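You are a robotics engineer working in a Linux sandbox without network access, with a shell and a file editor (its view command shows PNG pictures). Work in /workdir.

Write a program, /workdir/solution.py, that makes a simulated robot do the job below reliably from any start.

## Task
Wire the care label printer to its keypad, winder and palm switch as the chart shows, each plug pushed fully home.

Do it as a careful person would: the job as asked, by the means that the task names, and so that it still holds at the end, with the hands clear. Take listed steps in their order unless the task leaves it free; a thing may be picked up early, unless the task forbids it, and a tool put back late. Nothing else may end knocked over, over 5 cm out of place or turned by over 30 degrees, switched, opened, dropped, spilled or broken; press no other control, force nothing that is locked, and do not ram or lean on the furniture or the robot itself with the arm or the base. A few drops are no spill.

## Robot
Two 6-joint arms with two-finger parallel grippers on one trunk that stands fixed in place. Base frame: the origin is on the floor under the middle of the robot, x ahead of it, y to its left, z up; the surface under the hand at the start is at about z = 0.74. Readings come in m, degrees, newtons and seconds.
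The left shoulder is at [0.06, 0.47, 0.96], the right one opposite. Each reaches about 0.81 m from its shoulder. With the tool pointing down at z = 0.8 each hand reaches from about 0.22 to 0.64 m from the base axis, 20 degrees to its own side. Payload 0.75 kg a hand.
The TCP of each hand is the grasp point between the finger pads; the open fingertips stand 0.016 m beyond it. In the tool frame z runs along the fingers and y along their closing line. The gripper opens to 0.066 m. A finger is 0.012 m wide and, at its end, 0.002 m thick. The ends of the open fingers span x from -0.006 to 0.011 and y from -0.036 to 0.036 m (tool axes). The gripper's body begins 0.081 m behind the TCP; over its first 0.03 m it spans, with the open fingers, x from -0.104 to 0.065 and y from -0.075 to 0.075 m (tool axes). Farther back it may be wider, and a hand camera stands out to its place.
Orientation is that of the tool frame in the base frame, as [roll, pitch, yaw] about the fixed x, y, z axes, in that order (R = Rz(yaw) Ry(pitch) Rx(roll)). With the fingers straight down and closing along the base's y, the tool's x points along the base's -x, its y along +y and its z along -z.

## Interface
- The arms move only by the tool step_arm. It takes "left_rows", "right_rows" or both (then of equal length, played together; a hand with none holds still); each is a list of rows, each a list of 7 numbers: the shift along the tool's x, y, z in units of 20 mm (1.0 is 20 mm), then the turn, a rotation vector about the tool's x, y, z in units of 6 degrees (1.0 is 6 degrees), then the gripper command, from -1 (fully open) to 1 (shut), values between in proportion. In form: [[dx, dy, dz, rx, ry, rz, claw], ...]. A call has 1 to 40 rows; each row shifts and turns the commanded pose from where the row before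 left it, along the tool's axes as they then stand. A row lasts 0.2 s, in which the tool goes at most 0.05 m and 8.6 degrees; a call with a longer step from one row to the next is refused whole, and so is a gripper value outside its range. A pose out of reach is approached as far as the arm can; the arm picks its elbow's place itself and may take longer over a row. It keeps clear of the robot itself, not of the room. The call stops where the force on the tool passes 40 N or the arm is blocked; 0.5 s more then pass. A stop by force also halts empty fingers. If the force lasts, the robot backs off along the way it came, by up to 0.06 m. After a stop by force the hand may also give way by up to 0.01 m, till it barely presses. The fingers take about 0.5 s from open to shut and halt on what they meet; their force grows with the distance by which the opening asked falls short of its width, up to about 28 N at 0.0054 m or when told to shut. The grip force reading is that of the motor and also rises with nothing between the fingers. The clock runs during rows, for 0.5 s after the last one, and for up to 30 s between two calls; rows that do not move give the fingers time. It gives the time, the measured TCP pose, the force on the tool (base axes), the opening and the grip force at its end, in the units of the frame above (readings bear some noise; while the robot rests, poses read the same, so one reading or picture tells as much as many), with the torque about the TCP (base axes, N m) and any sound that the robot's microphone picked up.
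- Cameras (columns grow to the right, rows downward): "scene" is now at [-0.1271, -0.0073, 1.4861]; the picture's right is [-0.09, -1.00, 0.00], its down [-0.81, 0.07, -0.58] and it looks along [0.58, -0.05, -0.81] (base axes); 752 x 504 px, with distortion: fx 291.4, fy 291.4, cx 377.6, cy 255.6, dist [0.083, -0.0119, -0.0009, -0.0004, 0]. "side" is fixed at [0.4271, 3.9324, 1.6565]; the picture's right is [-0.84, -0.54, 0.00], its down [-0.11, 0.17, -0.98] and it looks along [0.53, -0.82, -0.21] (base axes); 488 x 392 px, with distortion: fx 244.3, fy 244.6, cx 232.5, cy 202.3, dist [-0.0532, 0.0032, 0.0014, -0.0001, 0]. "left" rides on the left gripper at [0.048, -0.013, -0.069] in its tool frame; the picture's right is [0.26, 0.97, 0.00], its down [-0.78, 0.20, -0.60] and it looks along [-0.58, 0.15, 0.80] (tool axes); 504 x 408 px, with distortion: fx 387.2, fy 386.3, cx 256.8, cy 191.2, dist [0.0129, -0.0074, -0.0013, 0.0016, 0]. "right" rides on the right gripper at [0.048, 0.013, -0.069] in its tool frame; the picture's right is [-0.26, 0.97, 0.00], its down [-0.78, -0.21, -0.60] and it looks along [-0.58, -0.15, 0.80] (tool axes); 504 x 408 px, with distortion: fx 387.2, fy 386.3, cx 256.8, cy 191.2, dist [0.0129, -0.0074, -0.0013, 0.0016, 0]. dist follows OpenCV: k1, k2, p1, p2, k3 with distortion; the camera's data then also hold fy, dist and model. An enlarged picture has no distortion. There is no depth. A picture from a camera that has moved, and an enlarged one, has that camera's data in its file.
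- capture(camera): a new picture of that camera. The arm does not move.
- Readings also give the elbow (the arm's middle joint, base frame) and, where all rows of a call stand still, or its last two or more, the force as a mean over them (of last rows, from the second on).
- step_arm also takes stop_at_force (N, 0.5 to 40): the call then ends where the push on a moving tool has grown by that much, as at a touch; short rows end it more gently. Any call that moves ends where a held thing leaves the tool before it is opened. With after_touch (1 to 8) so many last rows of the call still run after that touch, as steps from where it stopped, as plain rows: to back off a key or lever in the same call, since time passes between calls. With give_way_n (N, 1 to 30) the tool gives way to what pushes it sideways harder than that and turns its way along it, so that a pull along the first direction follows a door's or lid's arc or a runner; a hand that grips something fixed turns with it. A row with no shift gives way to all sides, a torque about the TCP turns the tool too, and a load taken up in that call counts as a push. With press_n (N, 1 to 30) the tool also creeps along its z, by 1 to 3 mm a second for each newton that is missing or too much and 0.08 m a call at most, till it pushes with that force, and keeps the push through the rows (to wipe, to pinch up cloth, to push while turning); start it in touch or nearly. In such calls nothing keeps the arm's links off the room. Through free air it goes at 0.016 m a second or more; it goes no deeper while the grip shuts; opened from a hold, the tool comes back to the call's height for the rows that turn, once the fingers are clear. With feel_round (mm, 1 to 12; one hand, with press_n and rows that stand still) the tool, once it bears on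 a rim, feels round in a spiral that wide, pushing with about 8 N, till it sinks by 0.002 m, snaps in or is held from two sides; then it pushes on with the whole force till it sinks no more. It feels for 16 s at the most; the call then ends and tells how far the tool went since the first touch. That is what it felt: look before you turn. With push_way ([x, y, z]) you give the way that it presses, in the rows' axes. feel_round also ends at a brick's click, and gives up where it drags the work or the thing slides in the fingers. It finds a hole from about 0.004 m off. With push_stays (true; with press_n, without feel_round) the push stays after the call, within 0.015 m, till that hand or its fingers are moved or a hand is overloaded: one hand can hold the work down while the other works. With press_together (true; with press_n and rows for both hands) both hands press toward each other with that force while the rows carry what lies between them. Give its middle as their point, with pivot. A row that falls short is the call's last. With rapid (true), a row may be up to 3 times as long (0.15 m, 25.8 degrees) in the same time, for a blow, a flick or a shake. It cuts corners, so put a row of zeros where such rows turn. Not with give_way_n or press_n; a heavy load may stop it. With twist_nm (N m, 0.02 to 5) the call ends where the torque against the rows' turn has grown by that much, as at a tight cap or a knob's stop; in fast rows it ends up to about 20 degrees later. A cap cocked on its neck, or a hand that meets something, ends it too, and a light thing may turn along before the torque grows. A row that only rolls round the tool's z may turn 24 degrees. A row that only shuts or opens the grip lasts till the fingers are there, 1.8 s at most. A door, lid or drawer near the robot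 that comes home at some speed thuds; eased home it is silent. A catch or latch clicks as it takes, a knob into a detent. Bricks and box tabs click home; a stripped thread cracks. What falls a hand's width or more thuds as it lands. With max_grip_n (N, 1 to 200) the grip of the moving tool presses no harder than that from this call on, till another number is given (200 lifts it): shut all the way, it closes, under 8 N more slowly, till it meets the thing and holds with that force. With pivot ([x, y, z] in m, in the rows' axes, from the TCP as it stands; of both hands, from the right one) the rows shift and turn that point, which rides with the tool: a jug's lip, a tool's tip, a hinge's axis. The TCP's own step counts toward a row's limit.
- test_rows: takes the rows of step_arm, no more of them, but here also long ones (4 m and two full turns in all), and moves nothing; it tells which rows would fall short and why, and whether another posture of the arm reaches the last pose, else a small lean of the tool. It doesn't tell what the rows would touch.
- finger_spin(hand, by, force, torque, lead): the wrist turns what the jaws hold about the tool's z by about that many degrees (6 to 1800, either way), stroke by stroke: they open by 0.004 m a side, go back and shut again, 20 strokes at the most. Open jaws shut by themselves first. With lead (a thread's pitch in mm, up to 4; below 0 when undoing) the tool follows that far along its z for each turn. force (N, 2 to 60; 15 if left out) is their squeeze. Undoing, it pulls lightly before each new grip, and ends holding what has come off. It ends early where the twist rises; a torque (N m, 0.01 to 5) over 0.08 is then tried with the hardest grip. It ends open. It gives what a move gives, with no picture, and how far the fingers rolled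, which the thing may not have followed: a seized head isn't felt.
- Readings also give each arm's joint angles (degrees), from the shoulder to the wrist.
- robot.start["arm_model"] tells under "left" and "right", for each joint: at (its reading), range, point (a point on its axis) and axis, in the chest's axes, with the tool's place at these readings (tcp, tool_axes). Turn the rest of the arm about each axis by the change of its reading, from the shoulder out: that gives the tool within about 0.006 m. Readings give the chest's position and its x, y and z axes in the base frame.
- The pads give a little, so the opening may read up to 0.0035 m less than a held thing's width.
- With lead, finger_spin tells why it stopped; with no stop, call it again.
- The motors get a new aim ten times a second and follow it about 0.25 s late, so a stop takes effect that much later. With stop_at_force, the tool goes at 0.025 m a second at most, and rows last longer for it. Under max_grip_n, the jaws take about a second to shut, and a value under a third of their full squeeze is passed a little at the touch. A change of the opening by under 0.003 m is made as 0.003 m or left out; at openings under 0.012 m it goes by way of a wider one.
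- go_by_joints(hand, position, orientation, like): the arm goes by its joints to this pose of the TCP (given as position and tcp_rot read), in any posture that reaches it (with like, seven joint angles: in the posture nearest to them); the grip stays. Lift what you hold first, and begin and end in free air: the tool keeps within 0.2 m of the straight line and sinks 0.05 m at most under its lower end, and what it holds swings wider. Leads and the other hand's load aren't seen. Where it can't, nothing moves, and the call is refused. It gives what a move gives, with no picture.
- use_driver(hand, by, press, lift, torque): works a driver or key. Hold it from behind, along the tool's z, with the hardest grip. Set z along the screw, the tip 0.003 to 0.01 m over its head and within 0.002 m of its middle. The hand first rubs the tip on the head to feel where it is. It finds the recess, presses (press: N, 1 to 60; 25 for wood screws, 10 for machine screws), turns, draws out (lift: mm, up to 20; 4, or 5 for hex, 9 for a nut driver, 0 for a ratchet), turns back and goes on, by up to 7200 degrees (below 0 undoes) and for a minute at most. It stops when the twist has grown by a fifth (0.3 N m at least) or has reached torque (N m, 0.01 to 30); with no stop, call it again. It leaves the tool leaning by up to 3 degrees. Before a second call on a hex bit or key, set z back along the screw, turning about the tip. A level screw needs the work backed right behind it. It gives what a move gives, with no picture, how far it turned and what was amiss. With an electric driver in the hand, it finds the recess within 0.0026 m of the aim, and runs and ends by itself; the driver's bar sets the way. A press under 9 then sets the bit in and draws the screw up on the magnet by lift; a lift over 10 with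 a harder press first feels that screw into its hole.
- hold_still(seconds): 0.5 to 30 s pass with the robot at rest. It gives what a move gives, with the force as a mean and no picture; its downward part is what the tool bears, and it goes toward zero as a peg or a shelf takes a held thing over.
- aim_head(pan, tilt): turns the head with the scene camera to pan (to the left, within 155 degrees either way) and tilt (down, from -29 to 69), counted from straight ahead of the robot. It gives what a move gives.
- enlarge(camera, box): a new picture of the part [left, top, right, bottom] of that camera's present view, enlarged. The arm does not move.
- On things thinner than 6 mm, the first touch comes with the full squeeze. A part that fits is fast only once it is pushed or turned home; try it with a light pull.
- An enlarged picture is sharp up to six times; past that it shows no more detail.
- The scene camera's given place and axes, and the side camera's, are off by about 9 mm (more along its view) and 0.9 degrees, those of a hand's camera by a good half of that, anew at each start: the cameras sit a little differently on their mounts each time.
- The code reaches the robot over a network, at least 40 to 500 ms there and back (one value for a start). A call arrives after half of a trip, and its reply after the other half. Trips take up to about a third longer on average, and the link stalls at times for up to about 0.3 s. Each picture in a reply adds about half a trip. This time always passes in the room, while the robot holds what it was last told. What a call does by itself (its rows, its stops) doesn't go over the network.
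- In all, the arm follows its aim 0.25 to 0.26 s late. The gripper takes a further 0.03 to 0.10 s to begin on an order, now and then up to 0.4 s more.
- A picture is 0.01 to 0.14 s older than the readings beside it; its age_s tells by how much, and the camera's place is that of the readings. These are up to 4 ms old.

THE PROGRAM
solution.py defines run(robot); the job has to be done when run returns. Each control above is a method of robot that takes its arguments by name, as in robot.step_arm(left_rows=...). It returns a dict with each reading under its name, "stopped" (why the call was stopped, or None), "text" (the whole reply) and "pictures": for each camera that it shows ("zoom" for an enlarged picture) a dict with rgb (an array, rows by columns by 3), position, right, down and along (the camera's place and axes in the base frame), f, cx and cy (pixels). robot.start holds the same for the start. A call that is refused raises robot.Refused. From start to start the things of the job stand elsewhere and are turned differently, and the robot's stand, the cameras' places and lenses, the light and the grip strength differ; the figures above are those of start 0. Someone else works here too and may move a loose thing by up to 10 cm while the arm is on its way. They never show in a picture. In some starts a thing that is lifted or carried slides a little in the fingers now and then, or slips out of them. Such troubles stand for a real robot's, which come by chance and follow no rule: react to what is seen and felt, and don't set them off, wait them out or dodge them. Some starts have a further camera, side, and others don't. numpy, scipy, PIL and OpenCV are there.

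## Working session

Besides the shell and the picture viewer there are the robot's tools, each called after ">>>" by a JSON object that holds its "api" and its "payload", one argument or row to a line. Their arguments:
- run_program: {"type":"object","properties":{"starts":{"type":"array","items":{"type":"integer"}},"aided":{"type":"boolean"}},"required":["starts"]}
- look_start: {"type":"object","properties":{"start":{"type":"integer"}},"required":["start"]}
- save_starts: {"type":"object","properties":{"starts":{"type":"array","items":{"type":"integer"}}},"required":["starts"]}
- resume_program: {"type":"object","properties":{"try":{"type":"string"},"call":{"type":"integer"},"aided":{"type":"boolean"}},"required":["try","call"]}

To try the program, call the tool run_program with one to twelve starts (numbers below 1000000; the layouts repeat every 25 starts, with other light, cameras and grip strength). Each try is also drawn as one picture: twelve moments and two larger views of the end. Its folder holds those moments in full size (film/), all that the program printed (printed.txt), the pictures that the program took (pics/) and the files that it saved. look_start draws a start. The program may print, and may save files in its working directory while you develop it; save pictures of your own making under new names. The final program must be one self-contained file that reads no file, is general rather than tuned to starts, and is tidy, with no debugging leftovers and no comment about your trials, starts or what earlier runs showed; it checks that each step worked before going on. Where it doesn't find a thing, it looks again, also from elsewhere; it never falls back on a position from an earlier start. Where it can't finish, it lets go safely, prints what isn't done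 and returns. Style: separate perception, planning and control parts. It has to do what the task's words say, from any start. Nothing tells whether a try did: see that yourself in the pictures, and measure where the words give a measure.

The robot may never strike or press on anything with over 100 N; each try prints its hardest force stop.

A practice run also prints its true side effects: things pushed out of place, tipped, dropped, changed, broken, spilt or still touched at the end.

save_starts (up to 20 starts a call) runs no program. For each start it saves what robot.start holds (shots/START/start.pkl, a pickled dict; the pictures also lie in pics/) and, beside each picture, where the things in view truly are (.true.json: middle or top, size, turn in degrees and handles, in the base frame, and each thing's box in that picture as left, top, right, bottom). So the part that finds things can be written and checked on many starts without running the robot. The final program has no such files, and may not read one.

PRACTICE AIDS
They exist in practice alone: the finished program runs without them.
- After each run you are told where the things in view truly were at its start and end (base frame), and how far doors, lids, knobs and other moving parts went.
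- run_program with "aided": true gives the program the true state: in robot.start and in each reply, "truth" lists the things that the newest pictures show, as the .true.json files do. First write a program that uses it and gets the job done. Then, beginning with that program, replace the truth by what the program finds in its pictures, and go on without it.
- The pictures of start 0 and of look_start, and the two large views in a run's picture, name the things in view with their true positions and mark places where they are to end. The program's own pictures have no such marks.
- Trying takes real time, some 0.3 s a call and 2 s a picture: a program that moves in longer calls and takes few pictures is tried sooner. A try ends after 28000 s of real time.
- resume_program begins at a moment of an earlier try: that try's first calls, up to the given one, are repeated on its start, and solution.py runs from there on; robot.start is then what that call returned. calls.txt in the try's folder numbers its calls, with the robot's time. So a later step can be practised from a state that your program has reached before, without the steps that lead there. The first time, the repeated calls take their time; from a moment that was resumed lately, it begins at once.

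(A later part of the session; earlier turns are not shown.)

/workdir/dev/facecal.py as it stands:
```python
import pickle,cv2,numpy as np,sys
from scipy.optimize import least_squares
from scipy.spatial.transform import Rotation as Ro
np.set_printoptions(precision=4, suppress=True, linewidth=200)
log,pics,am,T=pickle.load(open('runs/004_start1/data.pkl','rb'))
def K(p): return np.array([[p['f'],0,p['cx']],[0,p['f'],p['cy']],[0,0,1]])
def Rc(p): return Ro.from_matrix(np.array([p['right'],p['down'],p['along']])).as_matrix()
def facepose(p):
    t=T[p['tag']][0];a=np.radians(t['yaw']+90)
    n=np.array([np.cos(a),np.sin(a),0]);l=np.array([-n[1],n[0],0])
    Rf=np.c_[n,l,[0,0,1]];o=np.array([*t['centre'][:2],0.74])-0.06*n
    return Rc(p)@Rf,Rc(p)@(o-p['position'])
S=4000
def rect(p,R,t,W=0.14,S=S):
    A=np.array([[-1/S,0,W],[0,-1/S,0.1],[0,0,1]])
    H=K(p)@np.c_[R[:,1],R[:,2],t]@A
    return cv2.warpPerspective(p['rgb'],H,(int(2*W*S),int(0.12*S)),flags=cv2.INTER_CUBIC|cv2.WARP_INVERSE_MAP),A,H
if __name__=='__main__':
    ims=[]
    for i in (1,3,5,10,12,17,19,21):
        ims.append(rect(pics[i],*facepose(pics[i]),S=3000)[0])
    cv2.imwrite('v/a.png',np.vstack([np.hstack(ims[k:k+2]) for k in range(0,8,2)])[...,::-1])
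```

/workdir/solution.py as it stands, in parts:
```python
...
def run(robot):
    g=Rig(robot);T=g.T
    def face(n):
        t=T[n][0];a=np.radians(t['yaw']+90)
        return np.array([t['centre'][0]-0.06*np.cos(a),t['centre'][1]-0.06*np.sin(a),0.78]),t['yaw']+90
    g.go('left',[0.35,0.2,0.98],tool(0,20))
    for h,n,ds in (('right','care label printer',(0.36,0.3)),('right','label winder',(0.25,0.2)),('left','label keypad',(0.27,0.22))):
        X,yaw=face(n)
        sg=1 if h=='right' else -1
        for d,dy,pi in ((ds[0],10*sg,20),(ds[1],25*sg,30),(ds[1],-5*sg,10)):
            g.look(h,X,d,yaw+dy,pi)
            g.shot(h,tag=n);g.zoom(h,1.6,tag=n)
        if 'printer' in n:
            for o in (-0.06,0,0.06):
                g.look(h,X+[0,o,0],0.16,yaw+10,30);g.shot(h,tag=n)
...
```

View /workdir/v/a.png

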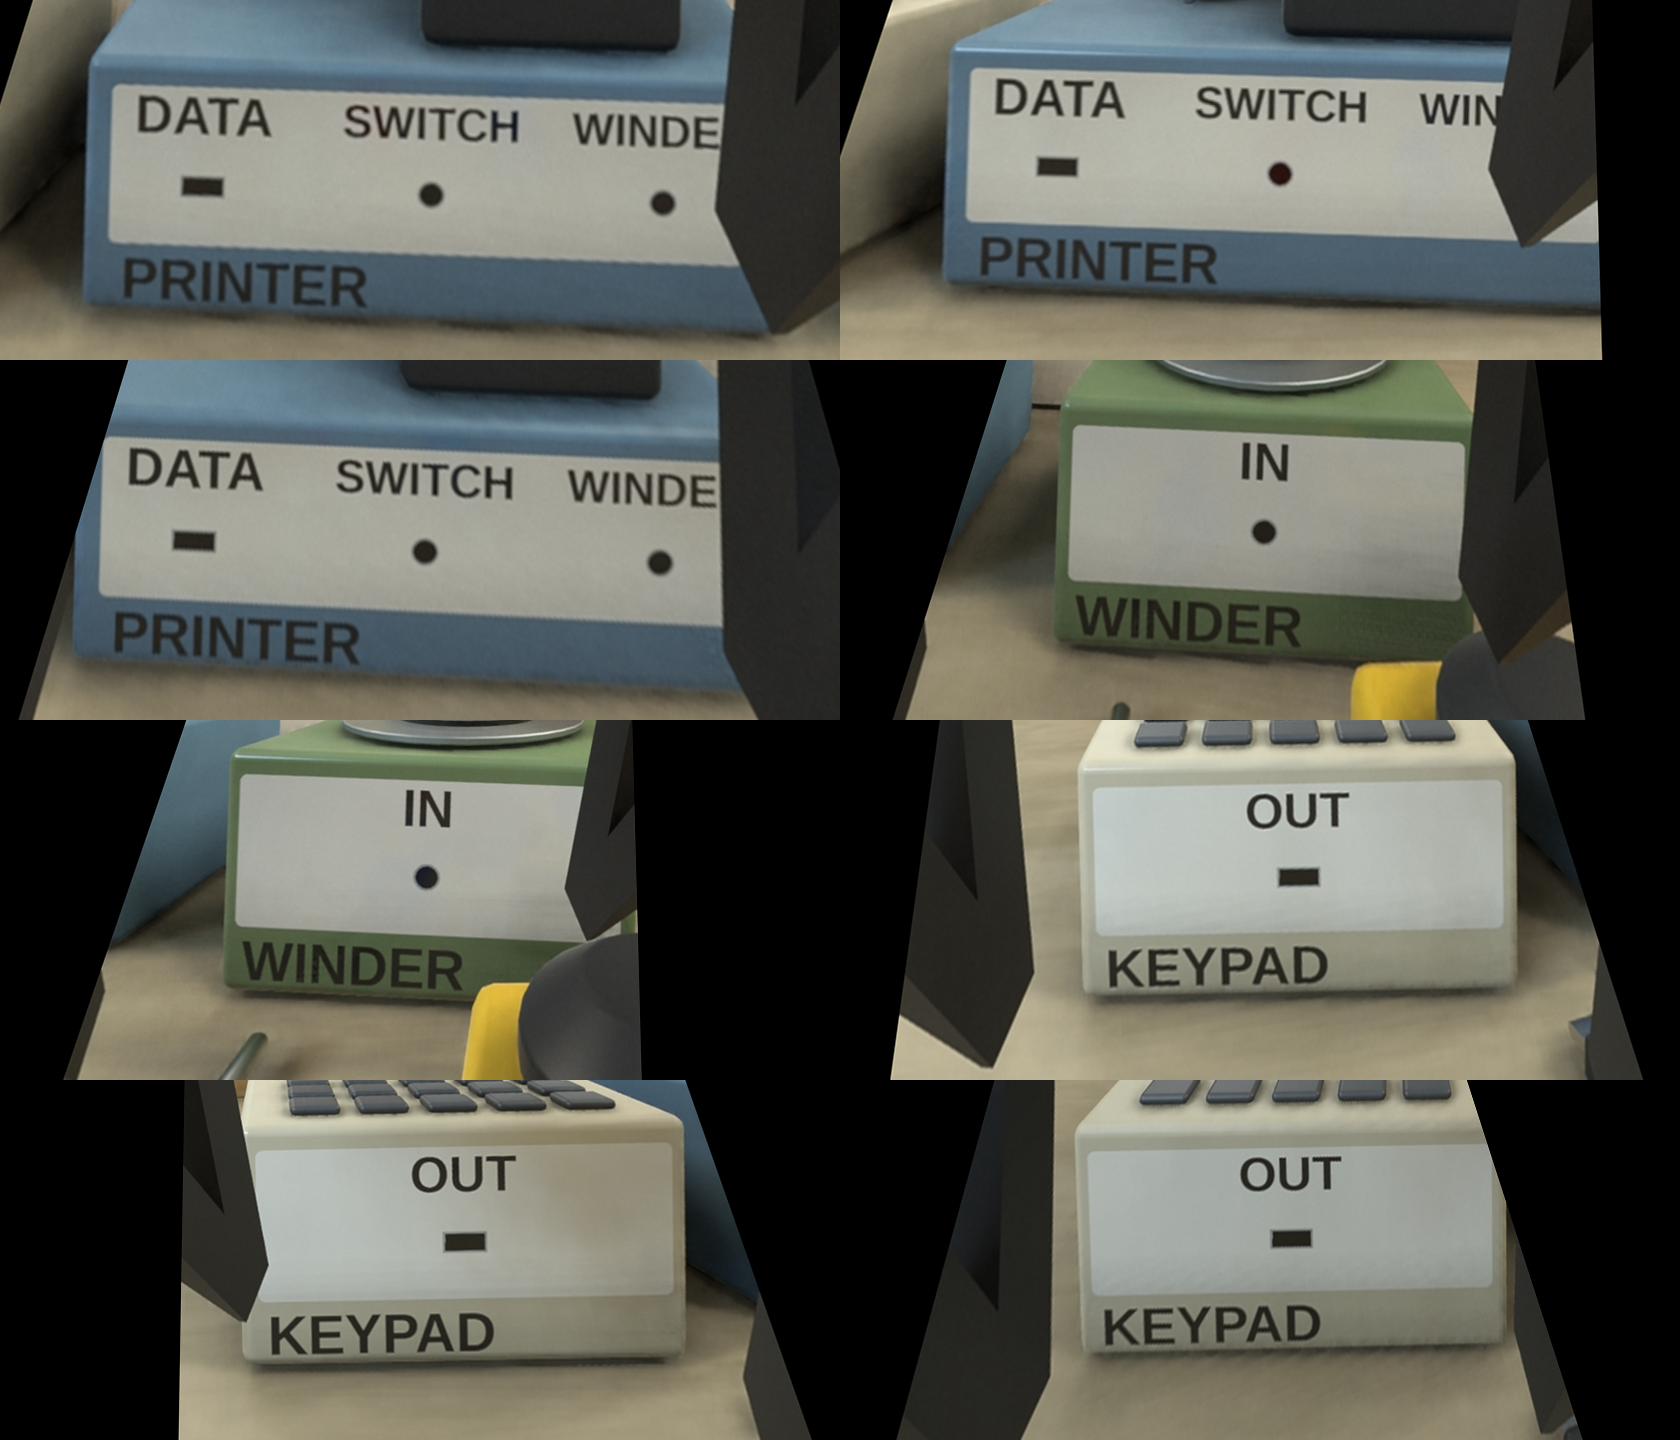

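```bash
cd /workdir; cat > dev/facecal2.py <<'E'
import sys; sys.path.insert(0,'dev')
from facecal import *
# reference view per device, patches (in 3px/mm rectified px of that view), then BA
def grey(im,tag): 
    im=im.astype(np.float32)
    return im[...,2] if 'keypad' in tag else im[...,1]
def fingers(p):
    g=cv2.GaussianBlur(p['rgb'].max(2),(0,0),1)
    d=(g<62).astype(np.uint8)
    return d
def sub(m,ij):
    i,j=ij
    if not(0<i<m.shape[0]-1 and 0<j<m.shape[1]-1): return None
    dx=(m[i,j-1]-m[i,j+1])/(2*(m[i,j-1]-2*m[i,j]+m[i,j+1]));dy=(m[i-1,j]-m[i+1,j])/(2*(m[i-1,j]-2*m[i,j]+m[i+1,j]))
    return np.array([j+dx,i+dy])
S=6000
def project(p,R,t,yz):
    X=np.c_[np.zeros(len(yz)),yz]@R.T+t
    return X[:,:2]/X[:,2:]*p['f']+[p['cx'],p['cy']]
out={}
for tag,ref,box in (('care label printer',1,(90,80,715,312)),('label winder',10,(1060-840,415-360,1455-840,650-360)),('label keypad',17,(1088-840,775-720,1510-840,992-720))):
    ids=[i for i,p in enumerate(pics) if p['tag']==tag]
    poses={i:facepose(pics[i]) for i in ids}
    tm,A,_=rect(pics[ref],*poses[ref],S=S);tm=grey(tm,tag)
    x0,y0,x1,y1=[b*2 for b in box]
    valid=np.zeros(tm.shape,np.uint8);valid[y0:y1,x0:x1]=255
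    # coarse
    for i in ids:
        im=grey(rect(pics[i],*poses[i],S=S)[0],tag)
        best=(-1,)
        sm=lambda a:cv2.resize(a,None,fx=1/6,fy=1/6,interpolation=cv2.INTER_AREA)
        hp=lambda a:np.minimum(sm(a)-cv2.morphologyEx(sm(a),cv2.MORPH_CLOSE,np.ones((9,9))),0)
        m=cv2.matchTemplate(cv2.copyMakeBorder(hp(im),30,30,30,30,cv2.BORDER_CONSTANT,value=0),hp(tm)[y0//6:y1//6,x0//6:x1//6],cv2.TM_CCORR)
        a,b=np.unravel_index(m.argmax(),m.shape)
        d=np.array([b-30-x0//6,a-30-y0//6])*6/S
        R,t=poses[i];poses[i]=(R,t+R@np.array([0,-d[0],-d[1]]))
    for it,(win,h) in enumerate(((30,45),(14,45),(8,40),(6,36),(4,36),(4,36))):
        c=cv2.goodFeaturesToTrack(cv2.GaussianBlur(np.log(tm+20),(0,0),2),120,0.004,36,mask=valid,blockSize=21).reshape(-1,2).astype(int)
        c=[q for q in c if h+win<q[0]<tm.shape[1]-h-win and h+win<q[1]<tm.shape[0]-h-win]
        P=(np.c_[c,np.ones(len(c))]@A.T)[:,:2]
        obs=[]
        for i in ids:
            im,_,H=rect(pics[i],*poses[i],S=S);im=grey(im,tag)
            for k,(u,v) in enumerate(c):
                m=cv2.matchTemplate(im[v-h-win:v+h+win+1,u-h-win:u+h+win+1],tm[v-h:v+h+1,u-h:u+h+1],cv2.TM_CCOEFF_NORMED)
                ij=np.unravel_index(m.argmax(),m.shape)
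                if m.max()<(0.75 if it<2 else 0.93): continue
                s=sub(m,ij)
                if s is None: continue
                q=H@np.r_[s-win+[u,v],1];obs.append((i,k,*(q[:2]/q[2])))
        obs=np.array(obs);oi=obs[:,0].astype(int);ok=obs[:,1].astype(int)
        def unpack(x):
            ps={i:(poses[i][0]@Ro.from_rotvec(x[6*n:6*n+3]).as_matrix(),poses[i][1]+x[6*n+3:6*n+6]) for n,i in enumerate(ids)}
            g=x[6*len(ids):]
            Hh=np.array([[1,g[0],0],[0,1+g[1],0],[g[2],g[3],1]])
            return ps,Hh
        def res(x):
            ps,Hh=unpack(x);Q=np.c_[P,np.ones(len(P))]@Hh.T;Q=Q[:,:2]/Q[:,2:]
            r=[(project(pics[i],*ps[i],Q[ok[oi==i]])-obs[oi==i,2:]).ravel() for i in ids]
            return np.r_[np.concatenate(r),x*(1 if it>1 else np.r_[np.ones(6*len(ids)),[1e3]*4])]
        s=least_squares(res,np.zeros(6*len(ids)+4),loss='soft_l1',f_scale=0.3,x_scale='jac',max_nfev=40)
        poses,Hh=unpack(s.x)
        print(tag,it,len(obs),np.bincount(oi)[ids],np.median(abs(s.fun[:2*len(obs)])),s.x[-4:])
        W=np.linalg.inv(A)@Hh@A
        tm=cv2.warpPerspective(tm,W,tm.shape[::-1],flags=cv2.INTER_CUBIC)
    out[tag]=poses
pickle.dump(out,open('dev/poses.pkl','wb'))
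ims=[]
for tag,sel in (('care label printer',(3,6)),('label winder',(10,12)),('label keypad',(17,19))):
    ims.append(np.hstack([rect(pics[i],*out[tag][i],S=3000)[0] for i in sel]))
cv2.imwrite('v/a.png',np.vstack(ims)[...,::-1])
E
python3 dev/facecal2.py
```

```text
care label printer 0 456 [62 62 56 56 62 62 24 34 38] 0.06616875928966692 [-0.0004 -0.0119 -0.     -0.    ]
care label printer 1 433 [59 59 53 53 59 59 24 32 35] 0.06040538635562598 [-0.0002 -0.001  -0.     -0.    ]
care label printer 2 420 [55 61 53 52 53 56 24 31 35] 0.02768476489693228 [-0.0197 -0.0128 -0.0872 -0.0977]
care label printer 3 409 [52 59 51 51 52 54 23 32 35] 0.02112949310770773 [ 0.0002 -0.0007  0.002  -0.0064]
care label printer 4 411 [52 59 51 51 52 54 24 34 34] 0.021004896029083397 [-0.0004  0.0001 -0.0016  0.0003]
care label printer 5 403 [51 58 50 50 51 53 23 33 34] 0.02092450014626479 [ 0.0002 -0.0001  0.0008 -0.0009]
label winder 0 197 [29 30 27 27 28 28 28] 0.06389734162050331 [-0.0001 -0.0001  0.      0.    ]
label winder 1 197 [29 30 27 27 28 28 28] 0.059030723133815854 [-0.0001 -0.0001  0.      0.    ]
label winder 2 172 [24 29 26 26 19 21 27] 0.03054099093881746 [-0.0302 -0.0185 -0.1723 -0.0992]
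label winder 3 173 [25 29 26 26 19 21 27] 0.02996114232604441 [ 0.0001  0.0012 -0.0009  0.0008]
label winder 4 173 [25 29 26 26 19 21 27] 0.029945131699463445 [-0.     -0.      0.0015 -0.002 ]
label winder 5 173 [25 29 26 26 19 21 27] 0.02944834646802974 [ 0.0001 -0.     -0.001   0.0012]
label keypad 0 215 [33 33 30 30 33 32 24] 0.05060159298103173 [-0.0001  0.0002  0.     -0.    ]
label keypad 1 217 [33 33 31 31 33 32 24] 0.029919307508265547 [-0.0001  0.0001  0.     -0.    ]
label keypad 2 213 [33 33 29 30 33 32 23] 0.029751572921526304 [0.0003 0.0107 0.0088 0.0518]
label keypad 3 213 [33 33 29 30 33 32 23] 0.035025041249468813 [ 0.0027 -0.0005  0.0129 -0.0006]
label keypad 4 213 [33 33 29 30 33 32 23] 0.03485401721950154 [ 0.0002 -0.      0.0004 -0.001 ]
label keypad 5 213 [33 33 29 30 33 32 23] 0.03447839922388596 [-0.0001 -0.     -0.0002  0.0006]/workdir/dev/facecal2.py:38: RuntimeWarning: invalid value encountered in log
  c=cv2.goodFeaturesToTrack(cv2.GaussianBlur(np.log(tm+20),(0,0),2),120,0.004,36,mask=valid,blockSize=21).reshape(-1,2).astype(int)
```

View /workdir/v/a.png

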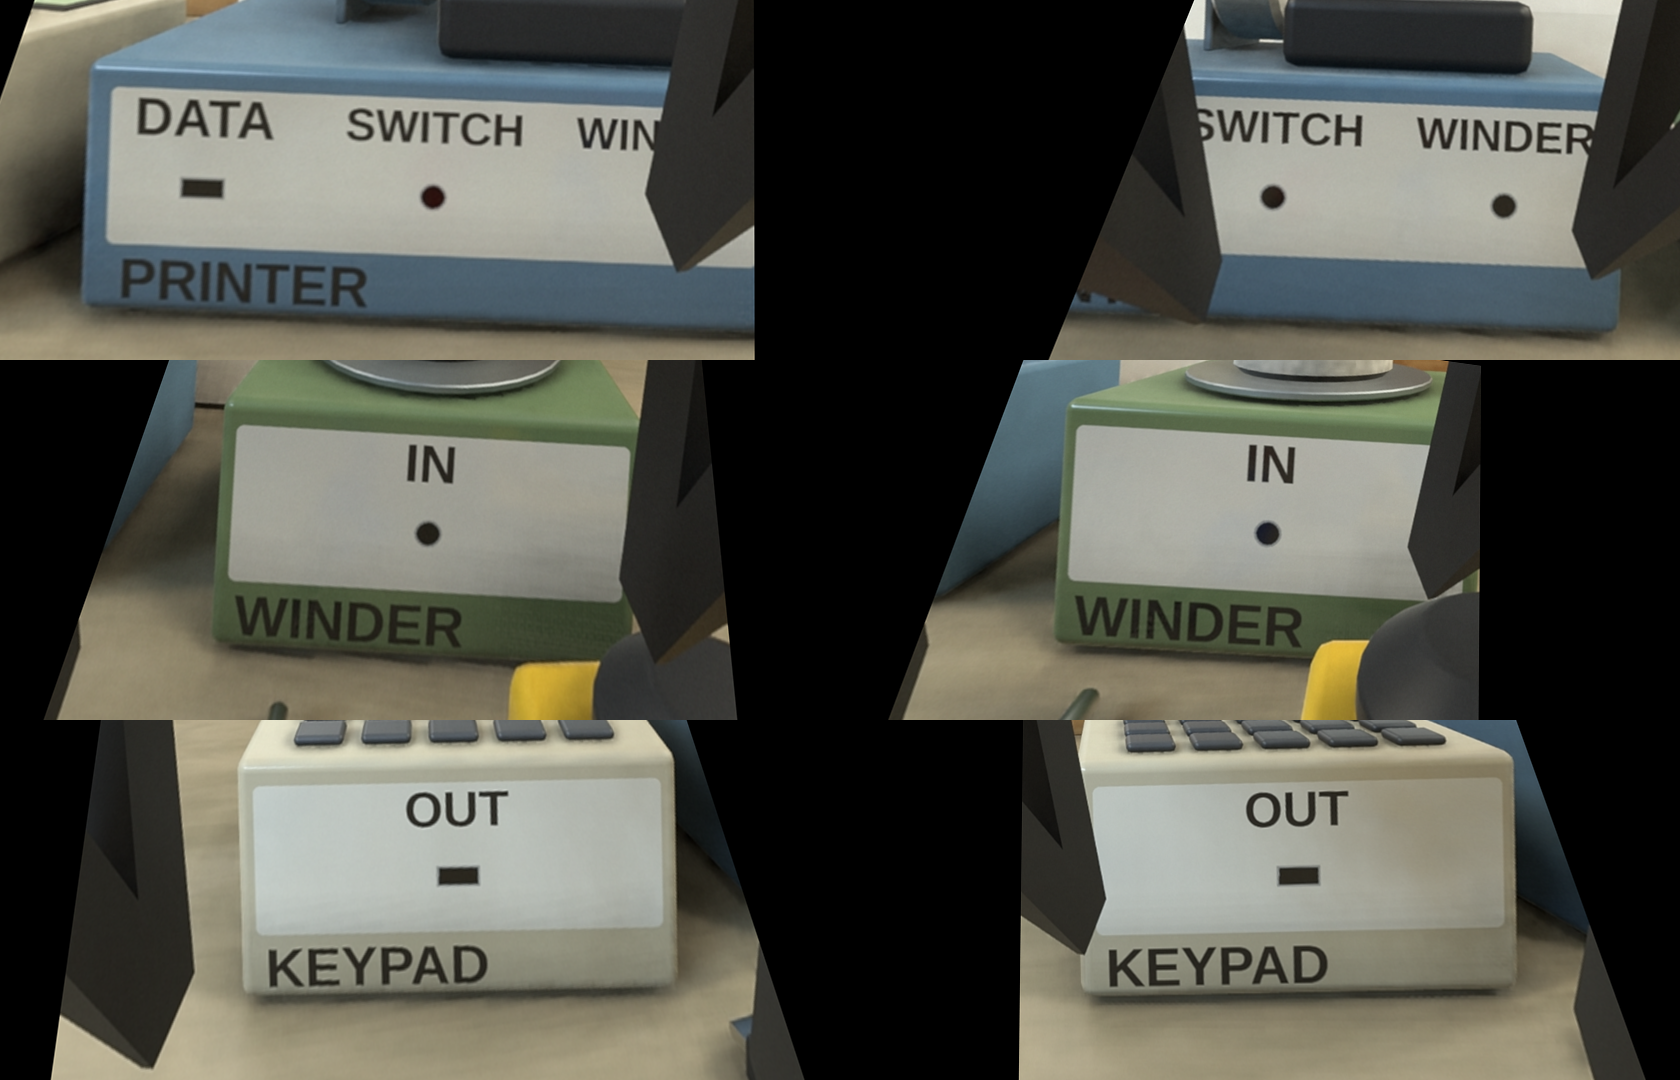

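```bash
cd /workdir; cat > dev/facecal3.py <<'E'
import sys; sys.path.insert(0,'dev')
from facecal import *
from scipy.ndimage import map_coordinates
out=pickle.load(open('dev/poses.pkl','rb'))
S=10000
def edge(im,p0,p1,nrm,r=25):
    pts=[]
    for s in np.linspace(0,1,30):
        c=np.array(p0)*(1-s)+np.array(p1)*s;k=np.arange(-r,r+1)
        q=c+k[:,None]*np.array(nrm)
        v=np.stack([map_coordinates(im[...,ch],[q[:,1],q[:,0]],order=1) for ch in range(3)],1)
        g=np.linalg.norm(np.gradient(v,axis=0),axis=1);j=g[3:-3].argmax()+3
        w=np.maximum(g[j-3:j+4]-g[j]*.5,0);pts.append(c+(k[j-3:j+4]@w/w.sum())*np.array(nrm))
    return np.array(pts)
def blob(im,c,r=90):
    x,y=c;a=im[y-r:y+r,x-r:x+r,1];th=(a.min()+np.median(a))/2
    ys,xs=np.nonzero(a<th);return np.array([xs.mean()+x-r,ys.mean()+y-r]),len(xs)
k=10/3
res={}
for tag,i,sock,top in (('care label printer',1,(433,197),((130,88),(690,108))),('label winder',10,(428,173),((250,66),(610,86))),('label keypad',17,(458,156),((270,66),(650,58)))):
    im=cv2.GaussianBlur(rect(pics[i],*out[tag][i],S=S)[0].astype(np.float32),(0,0),2);A=rect(pics[i],*out[tag][i],S=S)[1]
    c,_=blob(im,(int(sock[0]*k),int(sock[1]*k)))
    e=edge(im,np.array(top[0])*k,np.array(top[1])*k,(0,1),15)
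    sl=np.polyfit(e[:,0],e[:,1],1);print(tag,sl,np.std(np.polyval(sl,e[:,0])-e[:,1]))
    a=np.arctan(sl[0]);c3=np.r_[0,(A@np.r_[c,1])[:2]]
    Q=Ro.from_rotvec([a,0,0]).as_matrix()
    for j in out[tag]:
        R,t=out[tag][j];out[tag][j]=(R@Q,t+R@c3-R@Q@np.array([0,0,0.04]))
    im=cv2.GaussianBlur(rect(pics[i],*out[tag][i],S=S)[0].astype(np.float32),(0,0),2)
    f=lambda y,z:((0.14-y)*S,(0.1-z)*S)
    hw={'care label printer':0.107,'label winder':0.066,'label keypad':0.068}[tag]
    for nm,p0,p1,n in (('top',f(hw-.005,0.0725),f(-0.05,0.0725),(0,1)),('bot',f(hw-.005,0.020),f(-0.05,0.020),(0,1)),('left',f(hw,0.065),f(hw,0.026),(1,0)),('right',f(-hw,0.065),f(-hw,0.026),(1,0))):
        if nm=='right' and 'printer' in tag: continue
        e=edge(im,p0,p1,n,30);v=(0.1-e[:,1]/S-0.04) if n[1] else 0.14-e[:,0]/S
        print('  ',nm,np.round(np.median(v)*1000,2),np.round(v[[1,10,20,28]]*1000,2))
    print('  sockets',[(lambda b:(np.round([140-b[0][0]/10,60-b[0][1]/10],2),b[1]/100))(blob(im,tuple(int(q) for q in f(y,0.04)))) for y in ((0.077,0,-0.077) if 'printer' in tag else (0,))])
    # read-pose scale
    ids=list(out[tag]);C=np.array([-out[tag][j][0].T@out[tag][j][1] for j in ids]);D=np.array([pics[j]['position'] for j in ids])
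    print('  scale vs readings',np.linalg.norm(D-D.mean(0))/np.linalg.norm(C-C.mean(0)))
pickle.dump(out,open('dev/poses2.pkl','wb'))
ims=[]
for tag,sel in (('care label printer',(1,6)),('label winder',(10,12)),('label keypad',(17,19))):
    row=[]
    for i in sel:
        im=rect(pics[i],*out[tag][i],S=3500)[0].copy()
        for y in np.arange(-0.12,0.121,0.01): cv2.line(im,(int((0.14-y)*3500),340),(int((0.14-y)*3500),360 if round(y*100)%5 else 380),(255,0,0),1)
        for z in np.arange(0,0.1,0.01): cv2.line(im,(0,int((0.1-z)*3500)),(980,int((0.1-z)*3500)),(255,0,0),1)
        row.append(im)
    ims.append(np.hstack(row))
cv2.imwrite('v/a.png',np.vstack(ims)[...,::-1])
E
python3 dev/facecal3.py
```

```text
care label printer [  0.0384 272.1413] 0.6452239225056364
   top 32.89 [29.66 32.8  32.91 32.99]
   bot -19.5 [-19.59 -19.41 -19.4  -19.31]
   left 108.52 [108.51 108.51 108.5  108.5 ]
  sockets [(array([76.96, -0.  ]), 78.9), (array([-0., -0.]), 45.88), (array([-76.95,   0.01]), 45.85)]
  scale vs readings 0.9820629521820353
label winder [  0.0579 168.2868] 0.159971328117123
   top 32.71 [32.7  32.71 32.72 32.7 ]
   bot -19.35 [-19.42 -19.3  -19.31 -19.3 ]
   left 65.72 [65.72 65.71 65.72 65.79]
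   right -65.67 [-65.72 -65.92 -65.19 -65.02]
  sockets [(array([ 0., -0.]), 46.72)]
  scale vs readings 0.9873679655433368
label keypad [ -0.0214 237.9734] 0.3462056318600566
   top 31.3 [31.3  31.32 31.27 31.3 ]
   bot -18.41 [-18.49 -18.41 -18.4  -18.48]
   left 67.82 [67.91 67.89 67.81 67.77]
   right -68.02 [-68.1  -68.03 -68.   -67.92]
  sockets [(array([-0.01, -0.  ]), 75.23)]
  scale vs readings 0.9829970897371695
```

View /workdir/v/a.png

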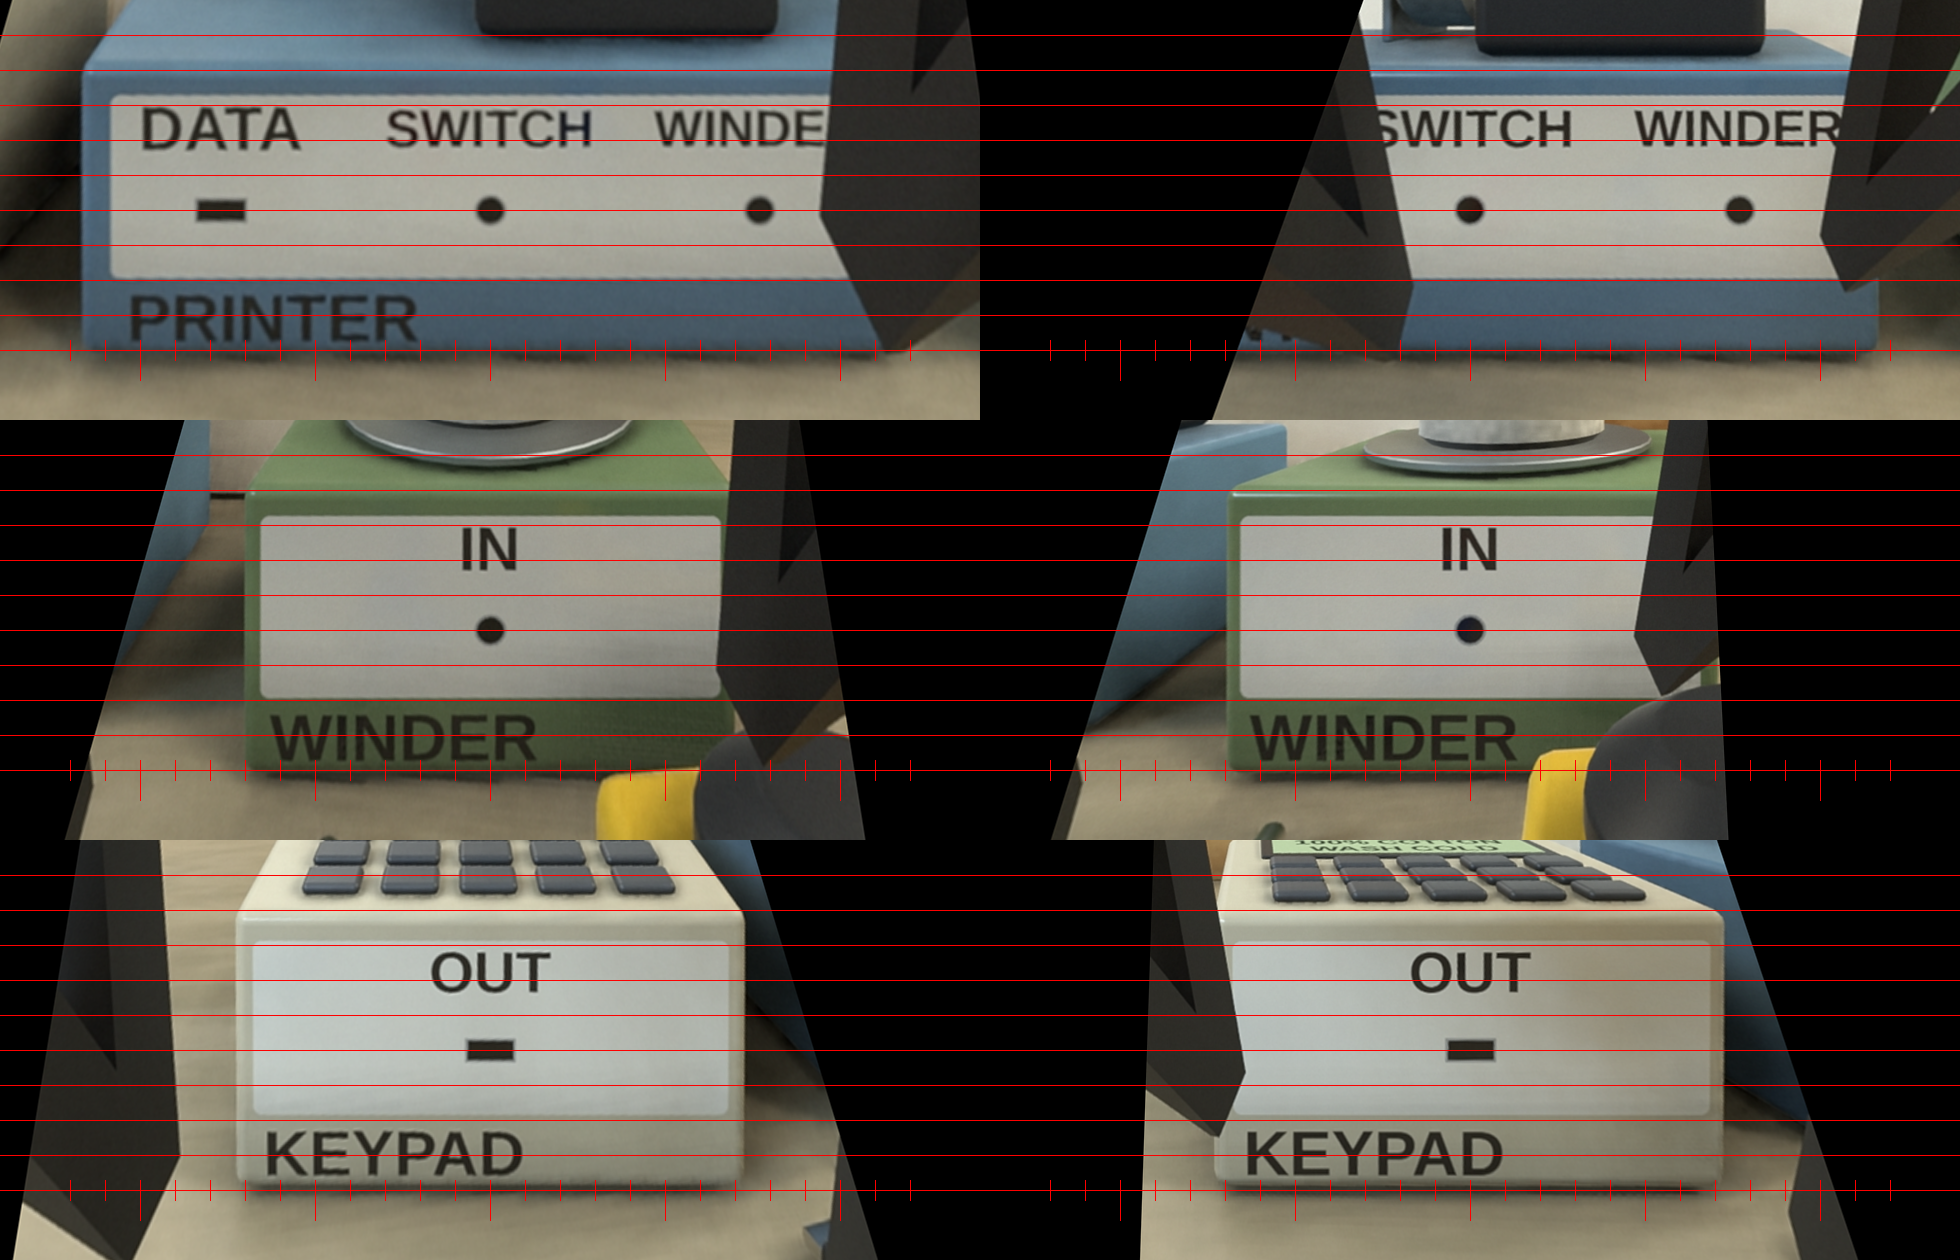

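```bash
cd /workdir; cat > dev/font.py <<'E'
import numpy as np,cv2,re
O={
'A':(1479,"M1133 0 L1008 360 H471 L346 0 H51 L565 1409 H913 L1425 0 M739 1192 L537 582 H942"),
'C':(1479,"M795 212 Q1062 212 1166 480 L1423 383 Q1340 179 1179.5 79.5 Q1019 -20 795 -20 Q455 -20 269.5 172.5 Q84 365 84 711 Q84 1058 263 1244 Q442 1430 782 1430 Q1030 1430 1186 1330.5 Q1342 1231 1405 1038 L1145 967 Q1112 1073 1015.5 1135.5 Q919 1198 788 1198 Q588 1198 484.5 1074 Q381 950 381 711 Q381 468 487.5 340 Q594 212 795 212"),
'D':(1479,"M1393 715 Q1393 497 1307.5 334.5 Q1222 172 1065.5 86 Q909 0 707 0 H137 V1409 H647 Q1003 1409 1198 1229.5 Q1393 1050 1393 715 M1096 715 Q1096 942 978 1061.5 Q860 1181 641 1181 H432 V228 H682 Q872 228 984 359 Q1096 490 1096 715"),
'E':(1366,"M137 0 V1409 H1245 V1181 H432 V827 H1184 V599 H432 V228 H1286 V0"),
'H':(1479,"M1046 0 V604 H432 V0 H137 V1409 H432 V848 H1046 V1409 H1341 V0"),
'I':(569,"M137 0 V1409 H432 V0"),
'K':(1479,"M1112 0 L606 647 L432 514 V0 H137 V1409 H432 V770 L1067 1409 H1411 L809 813 L1460 0"),
'N':(1479,"M995 0 L399 1060 V0 H137 V1409 H474 L1079 340 V1409 H1341 V0"),
'O':(1593,"M1507 711 Q1507 491 1420 324 Q1333 157 1171 68.5 Q1009 -20 793 -20 Q461 -20 272.5 175.5 Q84 371 84 711 Q84 1050 272 1240 Q460 1430 795 1430 Q1130 1430 1318.5 1238 Q1507 1046 1507 711 M1206 711 Q1206 939 1098 1068.5 Q990 1198 795 1198 Q597 1198 489 1069.5 Q381 941 381 711 Q381 479 491.5 345.5 Q602 212 793 212 Q991 212 1098.5 342 Q1206 472 1206 711"),
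'P':(1366,"M1296 963 Q1296 827 1234 720 Q1172 613 1056.5 554.5 Q941 496 782 496 H432 V0 H137 V1409 H770 Q1023 1409 1159.5 1292.5 Q1296 1176 1296 963 M999 958 Q999 1180 737 1180 H432 V723 H745 Q867 723 933 783.5 Q999 844 999 958"),
'R':(1479,"M1105 0 L778 535 H432 V0 H137 V1409 H841 Q1093 1409 1230 1300.5 Q1367 1192 1367 989 Q1367 841 1283 733.5 Q1199 626 1056 592 L1437 0 M1070 977 Q1070 1180 810 1180 H432 V764 H818 Q942 764 1006 820 Q1070 876 1070 977"),
'S':(1366,"M1286 406 Q1286 199 1132.5 89.5 Q979 -20 682 -20 Q411 -20 257 76 Q103 172 59 367 L344 414 Q373 302 457 251.5 Q541 201 690 201 Q999 201 999 389 Q999 449 963.5 488 Q928 527 863.5 553 Q799 579 616 616 Q458 653 396 675.5 Q334 698 284 728.5 Q234 759 199 802 Q164 845 144.5 903 Q125 961 125 1036 Q125 1227 268.5 1328.5 Q412 1430 686 1430 Q948 1430 1079.5 1348 Q1211 1266 1249 1077 L963 1038 Q941 1129 873.5 1175 Q806 1221 680 1221 Q412 1221 412 1053 Q412 998 440.5 963 Q469 928 525 903.5 Q581 879 752 842 Q955 799 1042.5 762.5 Q1130 726 1181 677.5 Q1232 629 1259 561.5 Q1286 494 1286 406"),
'T':(1251,"M773 1181 V0 H478 V1181 H23 V1409 H1229 V1181"),
'U':(1479,"M723 -20 Q432 -20 277.5 122 Q123 264 123 528 V1409 H418 V551 Q418 384 497.5 297.5 Q577 211 731 211 Q889 211 974 301.5 Q1059 392 1059 561 V1409 H1354 V543 Q1354 275 1188.5 127.5 Q1023 -20 723 -20"),
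'W':(1933,"M1567 0 H1217 L967 1116 L715 0 H365 L2 1409 H301 L551 279 L805 1409 H1135 L1384 279 L1632 1409 H1931"),
'Y':(1366,"M831 578 V0 H537 V578 L35 1409 H344 L682 813 L1024 1409 H1333"),
}
def flat(s):
    polys=[];p=None
    for c,a in re.findall(r'([MLHVQ])([^MLHVQ]*)',s):
        v=[float(x) for x in a.split()]
        if c=='M': polys.append([v])
        elif c=='L': polys[-1].append(v)
        elif c=='H': polys[-1].append([v[0],p[1]])
        elif c=='V': polys[-1].append([p[0],v[0]])
        else:
            for t in np.linspace(0,1,7)[1:]: polys[-1].append(list((1-t)**2*np.array(p)+2*t*(1-t)*np.array(v[:2])+t*t*np.array(v[2:])))
        p=polys[-1][-1]
    return [np.round(cv2.approxPolyDP(np.float32(q)/14.09,1.7,True).reshape(-1,2)).astype(int) for q in polys]
G={k:flat(v[1]) for k,v in O.items()}
if __name__=='__main__':
    for k,v in G.items(): print(f'    "{k}": "'+'; '.join(' '.join(f'{x},{y}' for x,y in q) for q in v)+'",')
E
python3 dev/font.py > dev/font.txt; wc dev/font.txt
cat > dev/facecal4.py <<'E'
import sys; sys.path.insert(0,'dev')
from facecal import *
from font import G,O
out=pickle.load(open('dev/poses2.pkl','rb'))
for tag,s in (('care label printer',0.9745),('label winder',0.980),('label keypad',1.016)):
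    for j,(R,t) in out[tag].items():
        c=np.array([0,0,0.04]);out[tag][j]=(R,(t+R@c)*s-R@c)
pickle.dump(out,open('dev/poses3.pkl','wb'))
S=10000
def draw(ch,y,z,h,x0,y0,shape):
    im=np.zeros((shape[0]*3,shape[1]*3),np.uint8)
    ps=[np.int32(np.c_[((140-y+q[:,0]*h/100)*10-x0)*3+1,((60-z-q[:,1]*h/100)*10-y0)*3+1]*16) for q in G[ch]]
    cv2.fillPoly(im,ps,255,cv2.LINE_8,4)
    return cv2.GaussianBlur(cv2.resize(im,shape[::-1],interpolation=cv2.INTER_AREA).astype(np.float32),(0,0),3)
from scipy.optimize import minimize
vis=[]
for tag,i,word,y,z,h in (('care label printer',3,'DATA',98.3,16.8,11.8),('care label printer',7,'SWITCH',29.3,17.5,10.1),('care label printer',6,'WINDER',-45.8,17.7,9.7),('care label printer',8,'PRINTER',101.5,-36.5,12.8),('label winder',12,'IN',9.3,16.8,11.8),('label winder',12,'WINDER',61.5,-36.5,12.8),('label keypad',19,'OUT',18,16.8,11.8),('label keypad',19,'KEYPAD',66.6,-36.5,12.8)):
    im=rect(pics[i],*out[tag][i],S=S)[0][...,1].astype(np.float32)
    r=[];prev=''
    for ch in word:
        if prev+ch in('AT','TA','PA'): y+=152/1409*h
        adv=O[ch][0]/1409*h
        x0=int((140-y)*10)+ (0 if ch in 'ATWY' else -3);x1=int((140-y+adv)*10)+3;y0=int((60-z-h-2)*10);y1=int((60-z+2)*10)
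        a=im[y0:y1,x0:x1]
        def cost(v):
            b=draw(ch,y+v[0]-1,z+v[1]-1,h+v[2]-1,x0,y0,a.shape);return np.corrcoef(a.ravel(),b.ravel())[0,1]
        s=minimize(cost,[1,1,1],method='Nelder-Mead',options=dict(xatol=0.01,initial_simplex=np.vstack([np.ones(3),np.ones(3)+np.eye(3)*0.4])))
        r.append((y+s.x[0]-1,z+s.x[1]-1,h+s.x[2]-1,-s.fun));y=y+s.x[0]-1-adv;prev=ch
    r=np.array(r);print(word,'y',np.round(r[:,0],2),'\n   z',np.round(r[:,1],2),'h',np.round(r[:,2],2),'ncc',np.round(r[:,3],2))
E
python3 dev/facecal4.py
```

```text
  16  281 1778 dev/font.txt
DATA y [97.91 85.17 73.99 64.64] 
   z [16.76 16.98 17.08 16.9 ] h [12.   11.7  11.63 11.8 ] ncc [0.99 0.97 0.97 0.97]
SWITCH y [ 29.38  19.5    5.55   1.41  -7.5  -18.17] 
   z [17.57 17.7  17.82 17.76 17.52 17.68] h [10.27 10.08  9.79 10.09 10.36 10.16] ncc [0.98 0.99 0.99 0.99 0.98 0.99]
WINDER y [-45.62 -59.11 -63.15 -73.45 -83.86 -93.44] 
   z [17.94 17.91 17.93 17.78 17.85 17.54] h [ 9.8   9.77  9.78 10.    9.88 10.34] ncc [0.99 0.98 0.99 0.99 0.98 0.83]
PRINTER y [101.29  88.89  75.49  70.27  56.88  45.56  33.16] 
   z [-36.55 -36.46 -36.48 -36.55 -36.36 -36.55 -36.45] h [12.78 12.76 12.46 12.71 12.64 12.82 12.82] ncc [0.94 0.96 0.97 0.97 0.97 0.96 0.97]
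IN y [8.95 4.14] 
   z [16.95 16.85] h [11.8  11.89] ncc [1.   0.99]
WINDER y [61.78 44.2  38.96 25.64 12.21 -0.19] 
   z [-36.47 -36.39 -36.44 -36.54 -36.52 -36.39] h [12.72 12.51 12.65 12.85 12.76 12.75] ncc [0.98 0.97 0.98 0.97 0.97 0.97]
OUT y [17.96  4.91 -7.42] 
   z [16.79 16.75 16.98] h [11.69 11.65 11.5 ] ncc [0.98 0.98 0.99]
KEYPAD y [65.9  52.63 40.24 27.95 16.9   3.42] 
   z [-36.19 -36.27 -36.09 -36.28 -36.31 -36.38] h [12.58 12.6  12.55 12.67 12.58 12.78] ncc [0.96 0.95 0.94 0.92 0.93 0.96]
```

```bash
cd /workdir; cat > dev/kin.py <<'E'
import numpy as np
from scipy.spatial.transform import Rotation as Ro
J=[0,1,3,4,5,6]
def T4(R,p):
    T=np.eye(4);T[:3,:3]=R;T[:3,3]=p;return T
def exp6(v): return T4(Ro.from_rotvec(v[3:]).as_matrix(),v[:3])
def log6(T): return np.r_[T[:3,3],Ro.from_matrix(T[:3,:3]).as_rotvec()]
inv=np.linalg.inv
class Kin:
    def __init__(s,m,chest=(0,0,0.96)):
        s.q0=np.radians(m['at'])[J];s.ax=np.array(m['axis'])[J];s.ax/=np.linalg.norm(s.ax,axis=1)[:,None]
        s.pt=np.array(m['point'])[J]+chest
        s.T0=T4(Ro.from_matrix(np.array(m['tool_axes']).T).as_matrix(),np.array(m['tcp'])+chest)
    def fk(s,q,full=False):
        T=np.eye(4);A=[];P=[]
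        for a,p,d in zip(s.ax,s.pt,q-s.q0):
            A.append(T[:3,:3]@a);P.append(T[:3,:3]@p+T[:3,3])
            R=Ro.from_rotvec(a*d).as_matrix();T=T@T4(R,p-R@p)
        T=T@s.T0
        if not full: return T
        A=np.array(A);P=np.array(P)
        return T,np.vstack([np.cross(A,T[:3,3]-P).T,A.T]),A,P
    def ik(s,T,q):
        q=q.copy()
        for i in range(30):
            Tc,Jm,_,_=s.fk(q,True)
            e=np.r_[T[:3,3]-Tc[:3,3],Ro.from_matrix(T[:3,:3]@Tc[:3,:3].T).as_rotvec()]
            if abs(e).max()<1e-7: break
            d=np.linalg.solve(Jm.T@Jm+1e-6*np.eye(6),Jm.T@e);q+=d/max(1,abs(d).max()/0.3)
        return q
def rpose(r,h): return T4(Ro.from_euler('xyz', r[h+'_tcp_rot'], degrees=True).as_matrix(),r[h+'_position'])
def rq(r,h): return np.radians(r[h+'_joint angles'])[J]
def cpose(p): return T4(Ro.from_matrix(np.array([p['right'],p['down'],p['along']]).T).as_matrix(),p['position'])
E
cat > dev/kinerr.py <<'E'
import sys; sys.path.insert(0,'dev')
from facecal import *
from kin import *
out=pickle.load(open('dev/poses3.pkl','rb'))
for h in ('right','left'):
    k=Kin(am[h]);D=[]
    for tag in out:
        t=T[tag][0];a=np.radians(t['yaw']+90);F=T4(Ro.from_rotvec([0,0,a]).as_matrix(),[t['centre'][0]-0.06*np.cos(a),t['centre'][1]-0.06*np.sin(a),0.74])
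        for i,(R,tt) in out[tag].items():
            p=pics[i]
            if p['cam']!=h: continue
            C=F@inv(T4(R,tt));Cr=cpose(p);q=rq(p['r'],h)
            print(tag[-7:],i,np.round(np.degrees(q)),'cam err',np.round((C[:3,3]-Cr[:3,3])*1000,1),np.round(np.degrees(Ro.from_matrix(C[:3,:3]@Cr[:3,:3].T).as_rotvec()),2),'fk',np.round(log6(inv(k.fk(q))@rpose(p['r'],h))[:3]*1000,1),'mount',np.round(log6(inv(rpose(p['r'],h))@Cr)*[1000,1000,1000,57.3,57.3,57.3],1))
E
python3 dev/kinerr.py
```

```text
printer 0 [ 58.   1. 115. -18.  50.  53.] cam err [-0.2 -0.5 -9.7] [-0.81 -2.02  1.49] fk [-0.7  0.3 -0.4] mount [ 47.4  12.5 -70.6 -25.7 -33.4 100.7]
printer 1 [ 58.   1. 115. -18.  50.  53.] cam err [ 0.  -0.5 -9.3] [-0.84 -1.9   1.49] fk [-0.7  0.3 -0.4] mount [ 47.4  12.5 -70.6 -25.7 -33.4 100.7]
printer 2 [ 46.   2. 133. -28.  18.  40.] cam err [ 0.7  1.  -9.1] [-0.77 -1.69  1.85] fk [ 0.2 -0.3  0.1] mount [ 47.   12.3 -70.3 -25.8 -33.3 100.7]
printer 3 [ 46.   2. 133. -28.  18.  40.] cam err [ 0.6  1.1 -9. ] [-0.8  -1.63  1.81] fk [ 0.2 -0.3  0.1] mount [ 47.   12.3 -70.3 -25.8 -33.3 100.7]
printer 4 [51. 21. 86. -9. 67. 54.] cam err [-1.9 -0.6 -9.9] [-1.11 -1.9   1.37] fk [-0.1  0.2 -0.6] mount [ 47.5  12.4 -70.4 -25.8 -33.4 100.7]
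printer 5 [51. 21. 86. -9. 67. 54.] cam err [-1.7 -0.7 -9.5] [-1.13 -1.78  1.36] fk [-0.1  0.2 -0.6] mount [ 47.4  12.5 -70.4 -25.8 -33.4 100.7]
printer 6 [ 37.  24. 113. -38.  18.  56.] cam err [-0.7  1.5 -8.8] [-1.1  -1.35  1.87] fk [-0.7  0.1 -0.3] mount [ 47.   12.3 -70.1 -25.7 -33.3 100.8]
printer 7 [ 44.  29. 104. -36.  24.  59.] cam err [-0.9  1.4 -8.7] [-1.02 -1.43  1.85] fk [-0.3 -0.1 -0.1] mount [ 46.9  12.2 -70.3 -25.8 -33.4 100.7]
printer 8 [ 49.  36.  92. -33.  31.  59.] cam err [-1.1  1.1 -8.6] [-0.99 -1.63  1.79] fk [-0.4 -0.  -0.1] mount [ 47.2  12.6 -70.1 -25.7 -33.4 100.7]
 winder 9 [ 14.  -2. 135.  -1.  28.   3.] cam err [ 0.7 -2.3 -9. ] [-1.45 -1.19  2.01] fk [-0.4 -0.1 -0.1] mount [ 47.4  12.4 -70.6 -25.7 -33.3 100.7]
 winder 10 [ 14.  -2. 135.  -1.  28.   3.] cam err [ 0.8 -2.4 -8.9] [-1.5  -1.12  2.05] fk [-0.4 -0.1 -0.1] mount [ 47.4  12.4 -70.6 -25.7 -33.3 100.7]
 winder 11 [  1.   8. 137.  60.  15. -82.] cam err [ 1.4 -1.7 -9.3] [-1.43 -0.91  2.06] fk [0.2 0.2 0.2] mount [ 47.1  12.5 -70.4 -25.7 -33.4 100.7]
 winder 12 [  1.   8. 137.  60.  15. -82.] cam err [ 1.3 -1.6 -9.3] [-1.46 -0.91  2.02] fk [0.2 0.2 0.2] mount [ 47.1  12.5 -70.4 -25.7 -33.4 100.7]
 winder 13 [ 17.  12. 115.  -5.  43.  23.] cam err [-1.5 -2.  -9.4] [-1.58 -1.22  1.99] fk [-0.1  0.3 -0.5] mount [ 47.3  12.4 -70.4 -25.7 -33.3 100.7]
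 winder 14 [ 17.  12. 115.  -5.  43.  23.] cam err [-1.4 -1.9 -9.3] [-1.62 -1.13  1.98] fk [-0.1  0.3 -0.5] mount [ 47.3  12.4 -70.4 -25.7 -33.3 100.7]
 winder 15 [ 11.  16. 130.   8.   4.  -9.] cam err [ 0.6 -0.7 -9.1] [-1.32 -1.08  2.23] fk [ 0.2 -0.1 -0. ] mount [ 47.   12.4 -70.3 -25.7 -33.3 100.7]
 keypad 16 [ 57.  19. 101. -18.  46.  52.] cam err [-0.6 11.1 -3. ] [ 1.09  0.43 -0.16] fk [ 0.2 -0.3 -0.5] mount [ 47.5 -13.1 -69.3 -31.2 -24.   72.4]
 keypad 17 [ 57.  19. 101. -18.  46.  52.] cam err [-0.2 11.1 -2.8] [ 1.1   0.55 -0.19] fk [ 0.2 -0.3 -0.5] mount [ 47.4 -13.1 -69.4 -31.2 -24.   72.4]
 keypad 18 [ 49.  20. 113. -27.  19.  43.] cam err [ 3.1 13.4 -4.3] [ 1.06  0.16 -0.23] fk [-0.8 -0.4 -0.4] mount [ 47.4 -12.9 -69.4 -31.2 -23.9  72.4]
 keypad 19 [ 49.  20. 113. -27.  19.  43.] cam err [ 2.7 14.  -5.1] [ 0.93 -0.   -0.36] fk [-0.8 -0.4 -0.4] mount [ 47.4 -12.9 -69.4 -31.2 -23.9  72.4]
 keypad 20 [52. 36. 72. -8. 66. 53.] cam err [-0.8  8.7  0.3] [ 0.9   1.13 -0.46] fk [0.1 0.  0.2] mount [ 47.7 -13.4 -69.3 -31.2 -23.9  72.3]
 keypad 21 [52. 36. 72. -8. 66. 53.] cam err [-0.7  8.7  0.3] [ 0.91  1.19 -0.48] fk [0.1 0.  0.2] mount [ 47.7 -13.4 -69.3 -31.2 -23.9  72.3]
 keypad 22 [ 50.  36.  94. -33.  30.  60.] cam err [ 0.9 11.  -4.1] [ 1.23 -0.23  0.29] fk [0.5 0.2 0.3] mount [ 47.2 -12.8 -69.5 -31.2 -23.9  72.3]
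```

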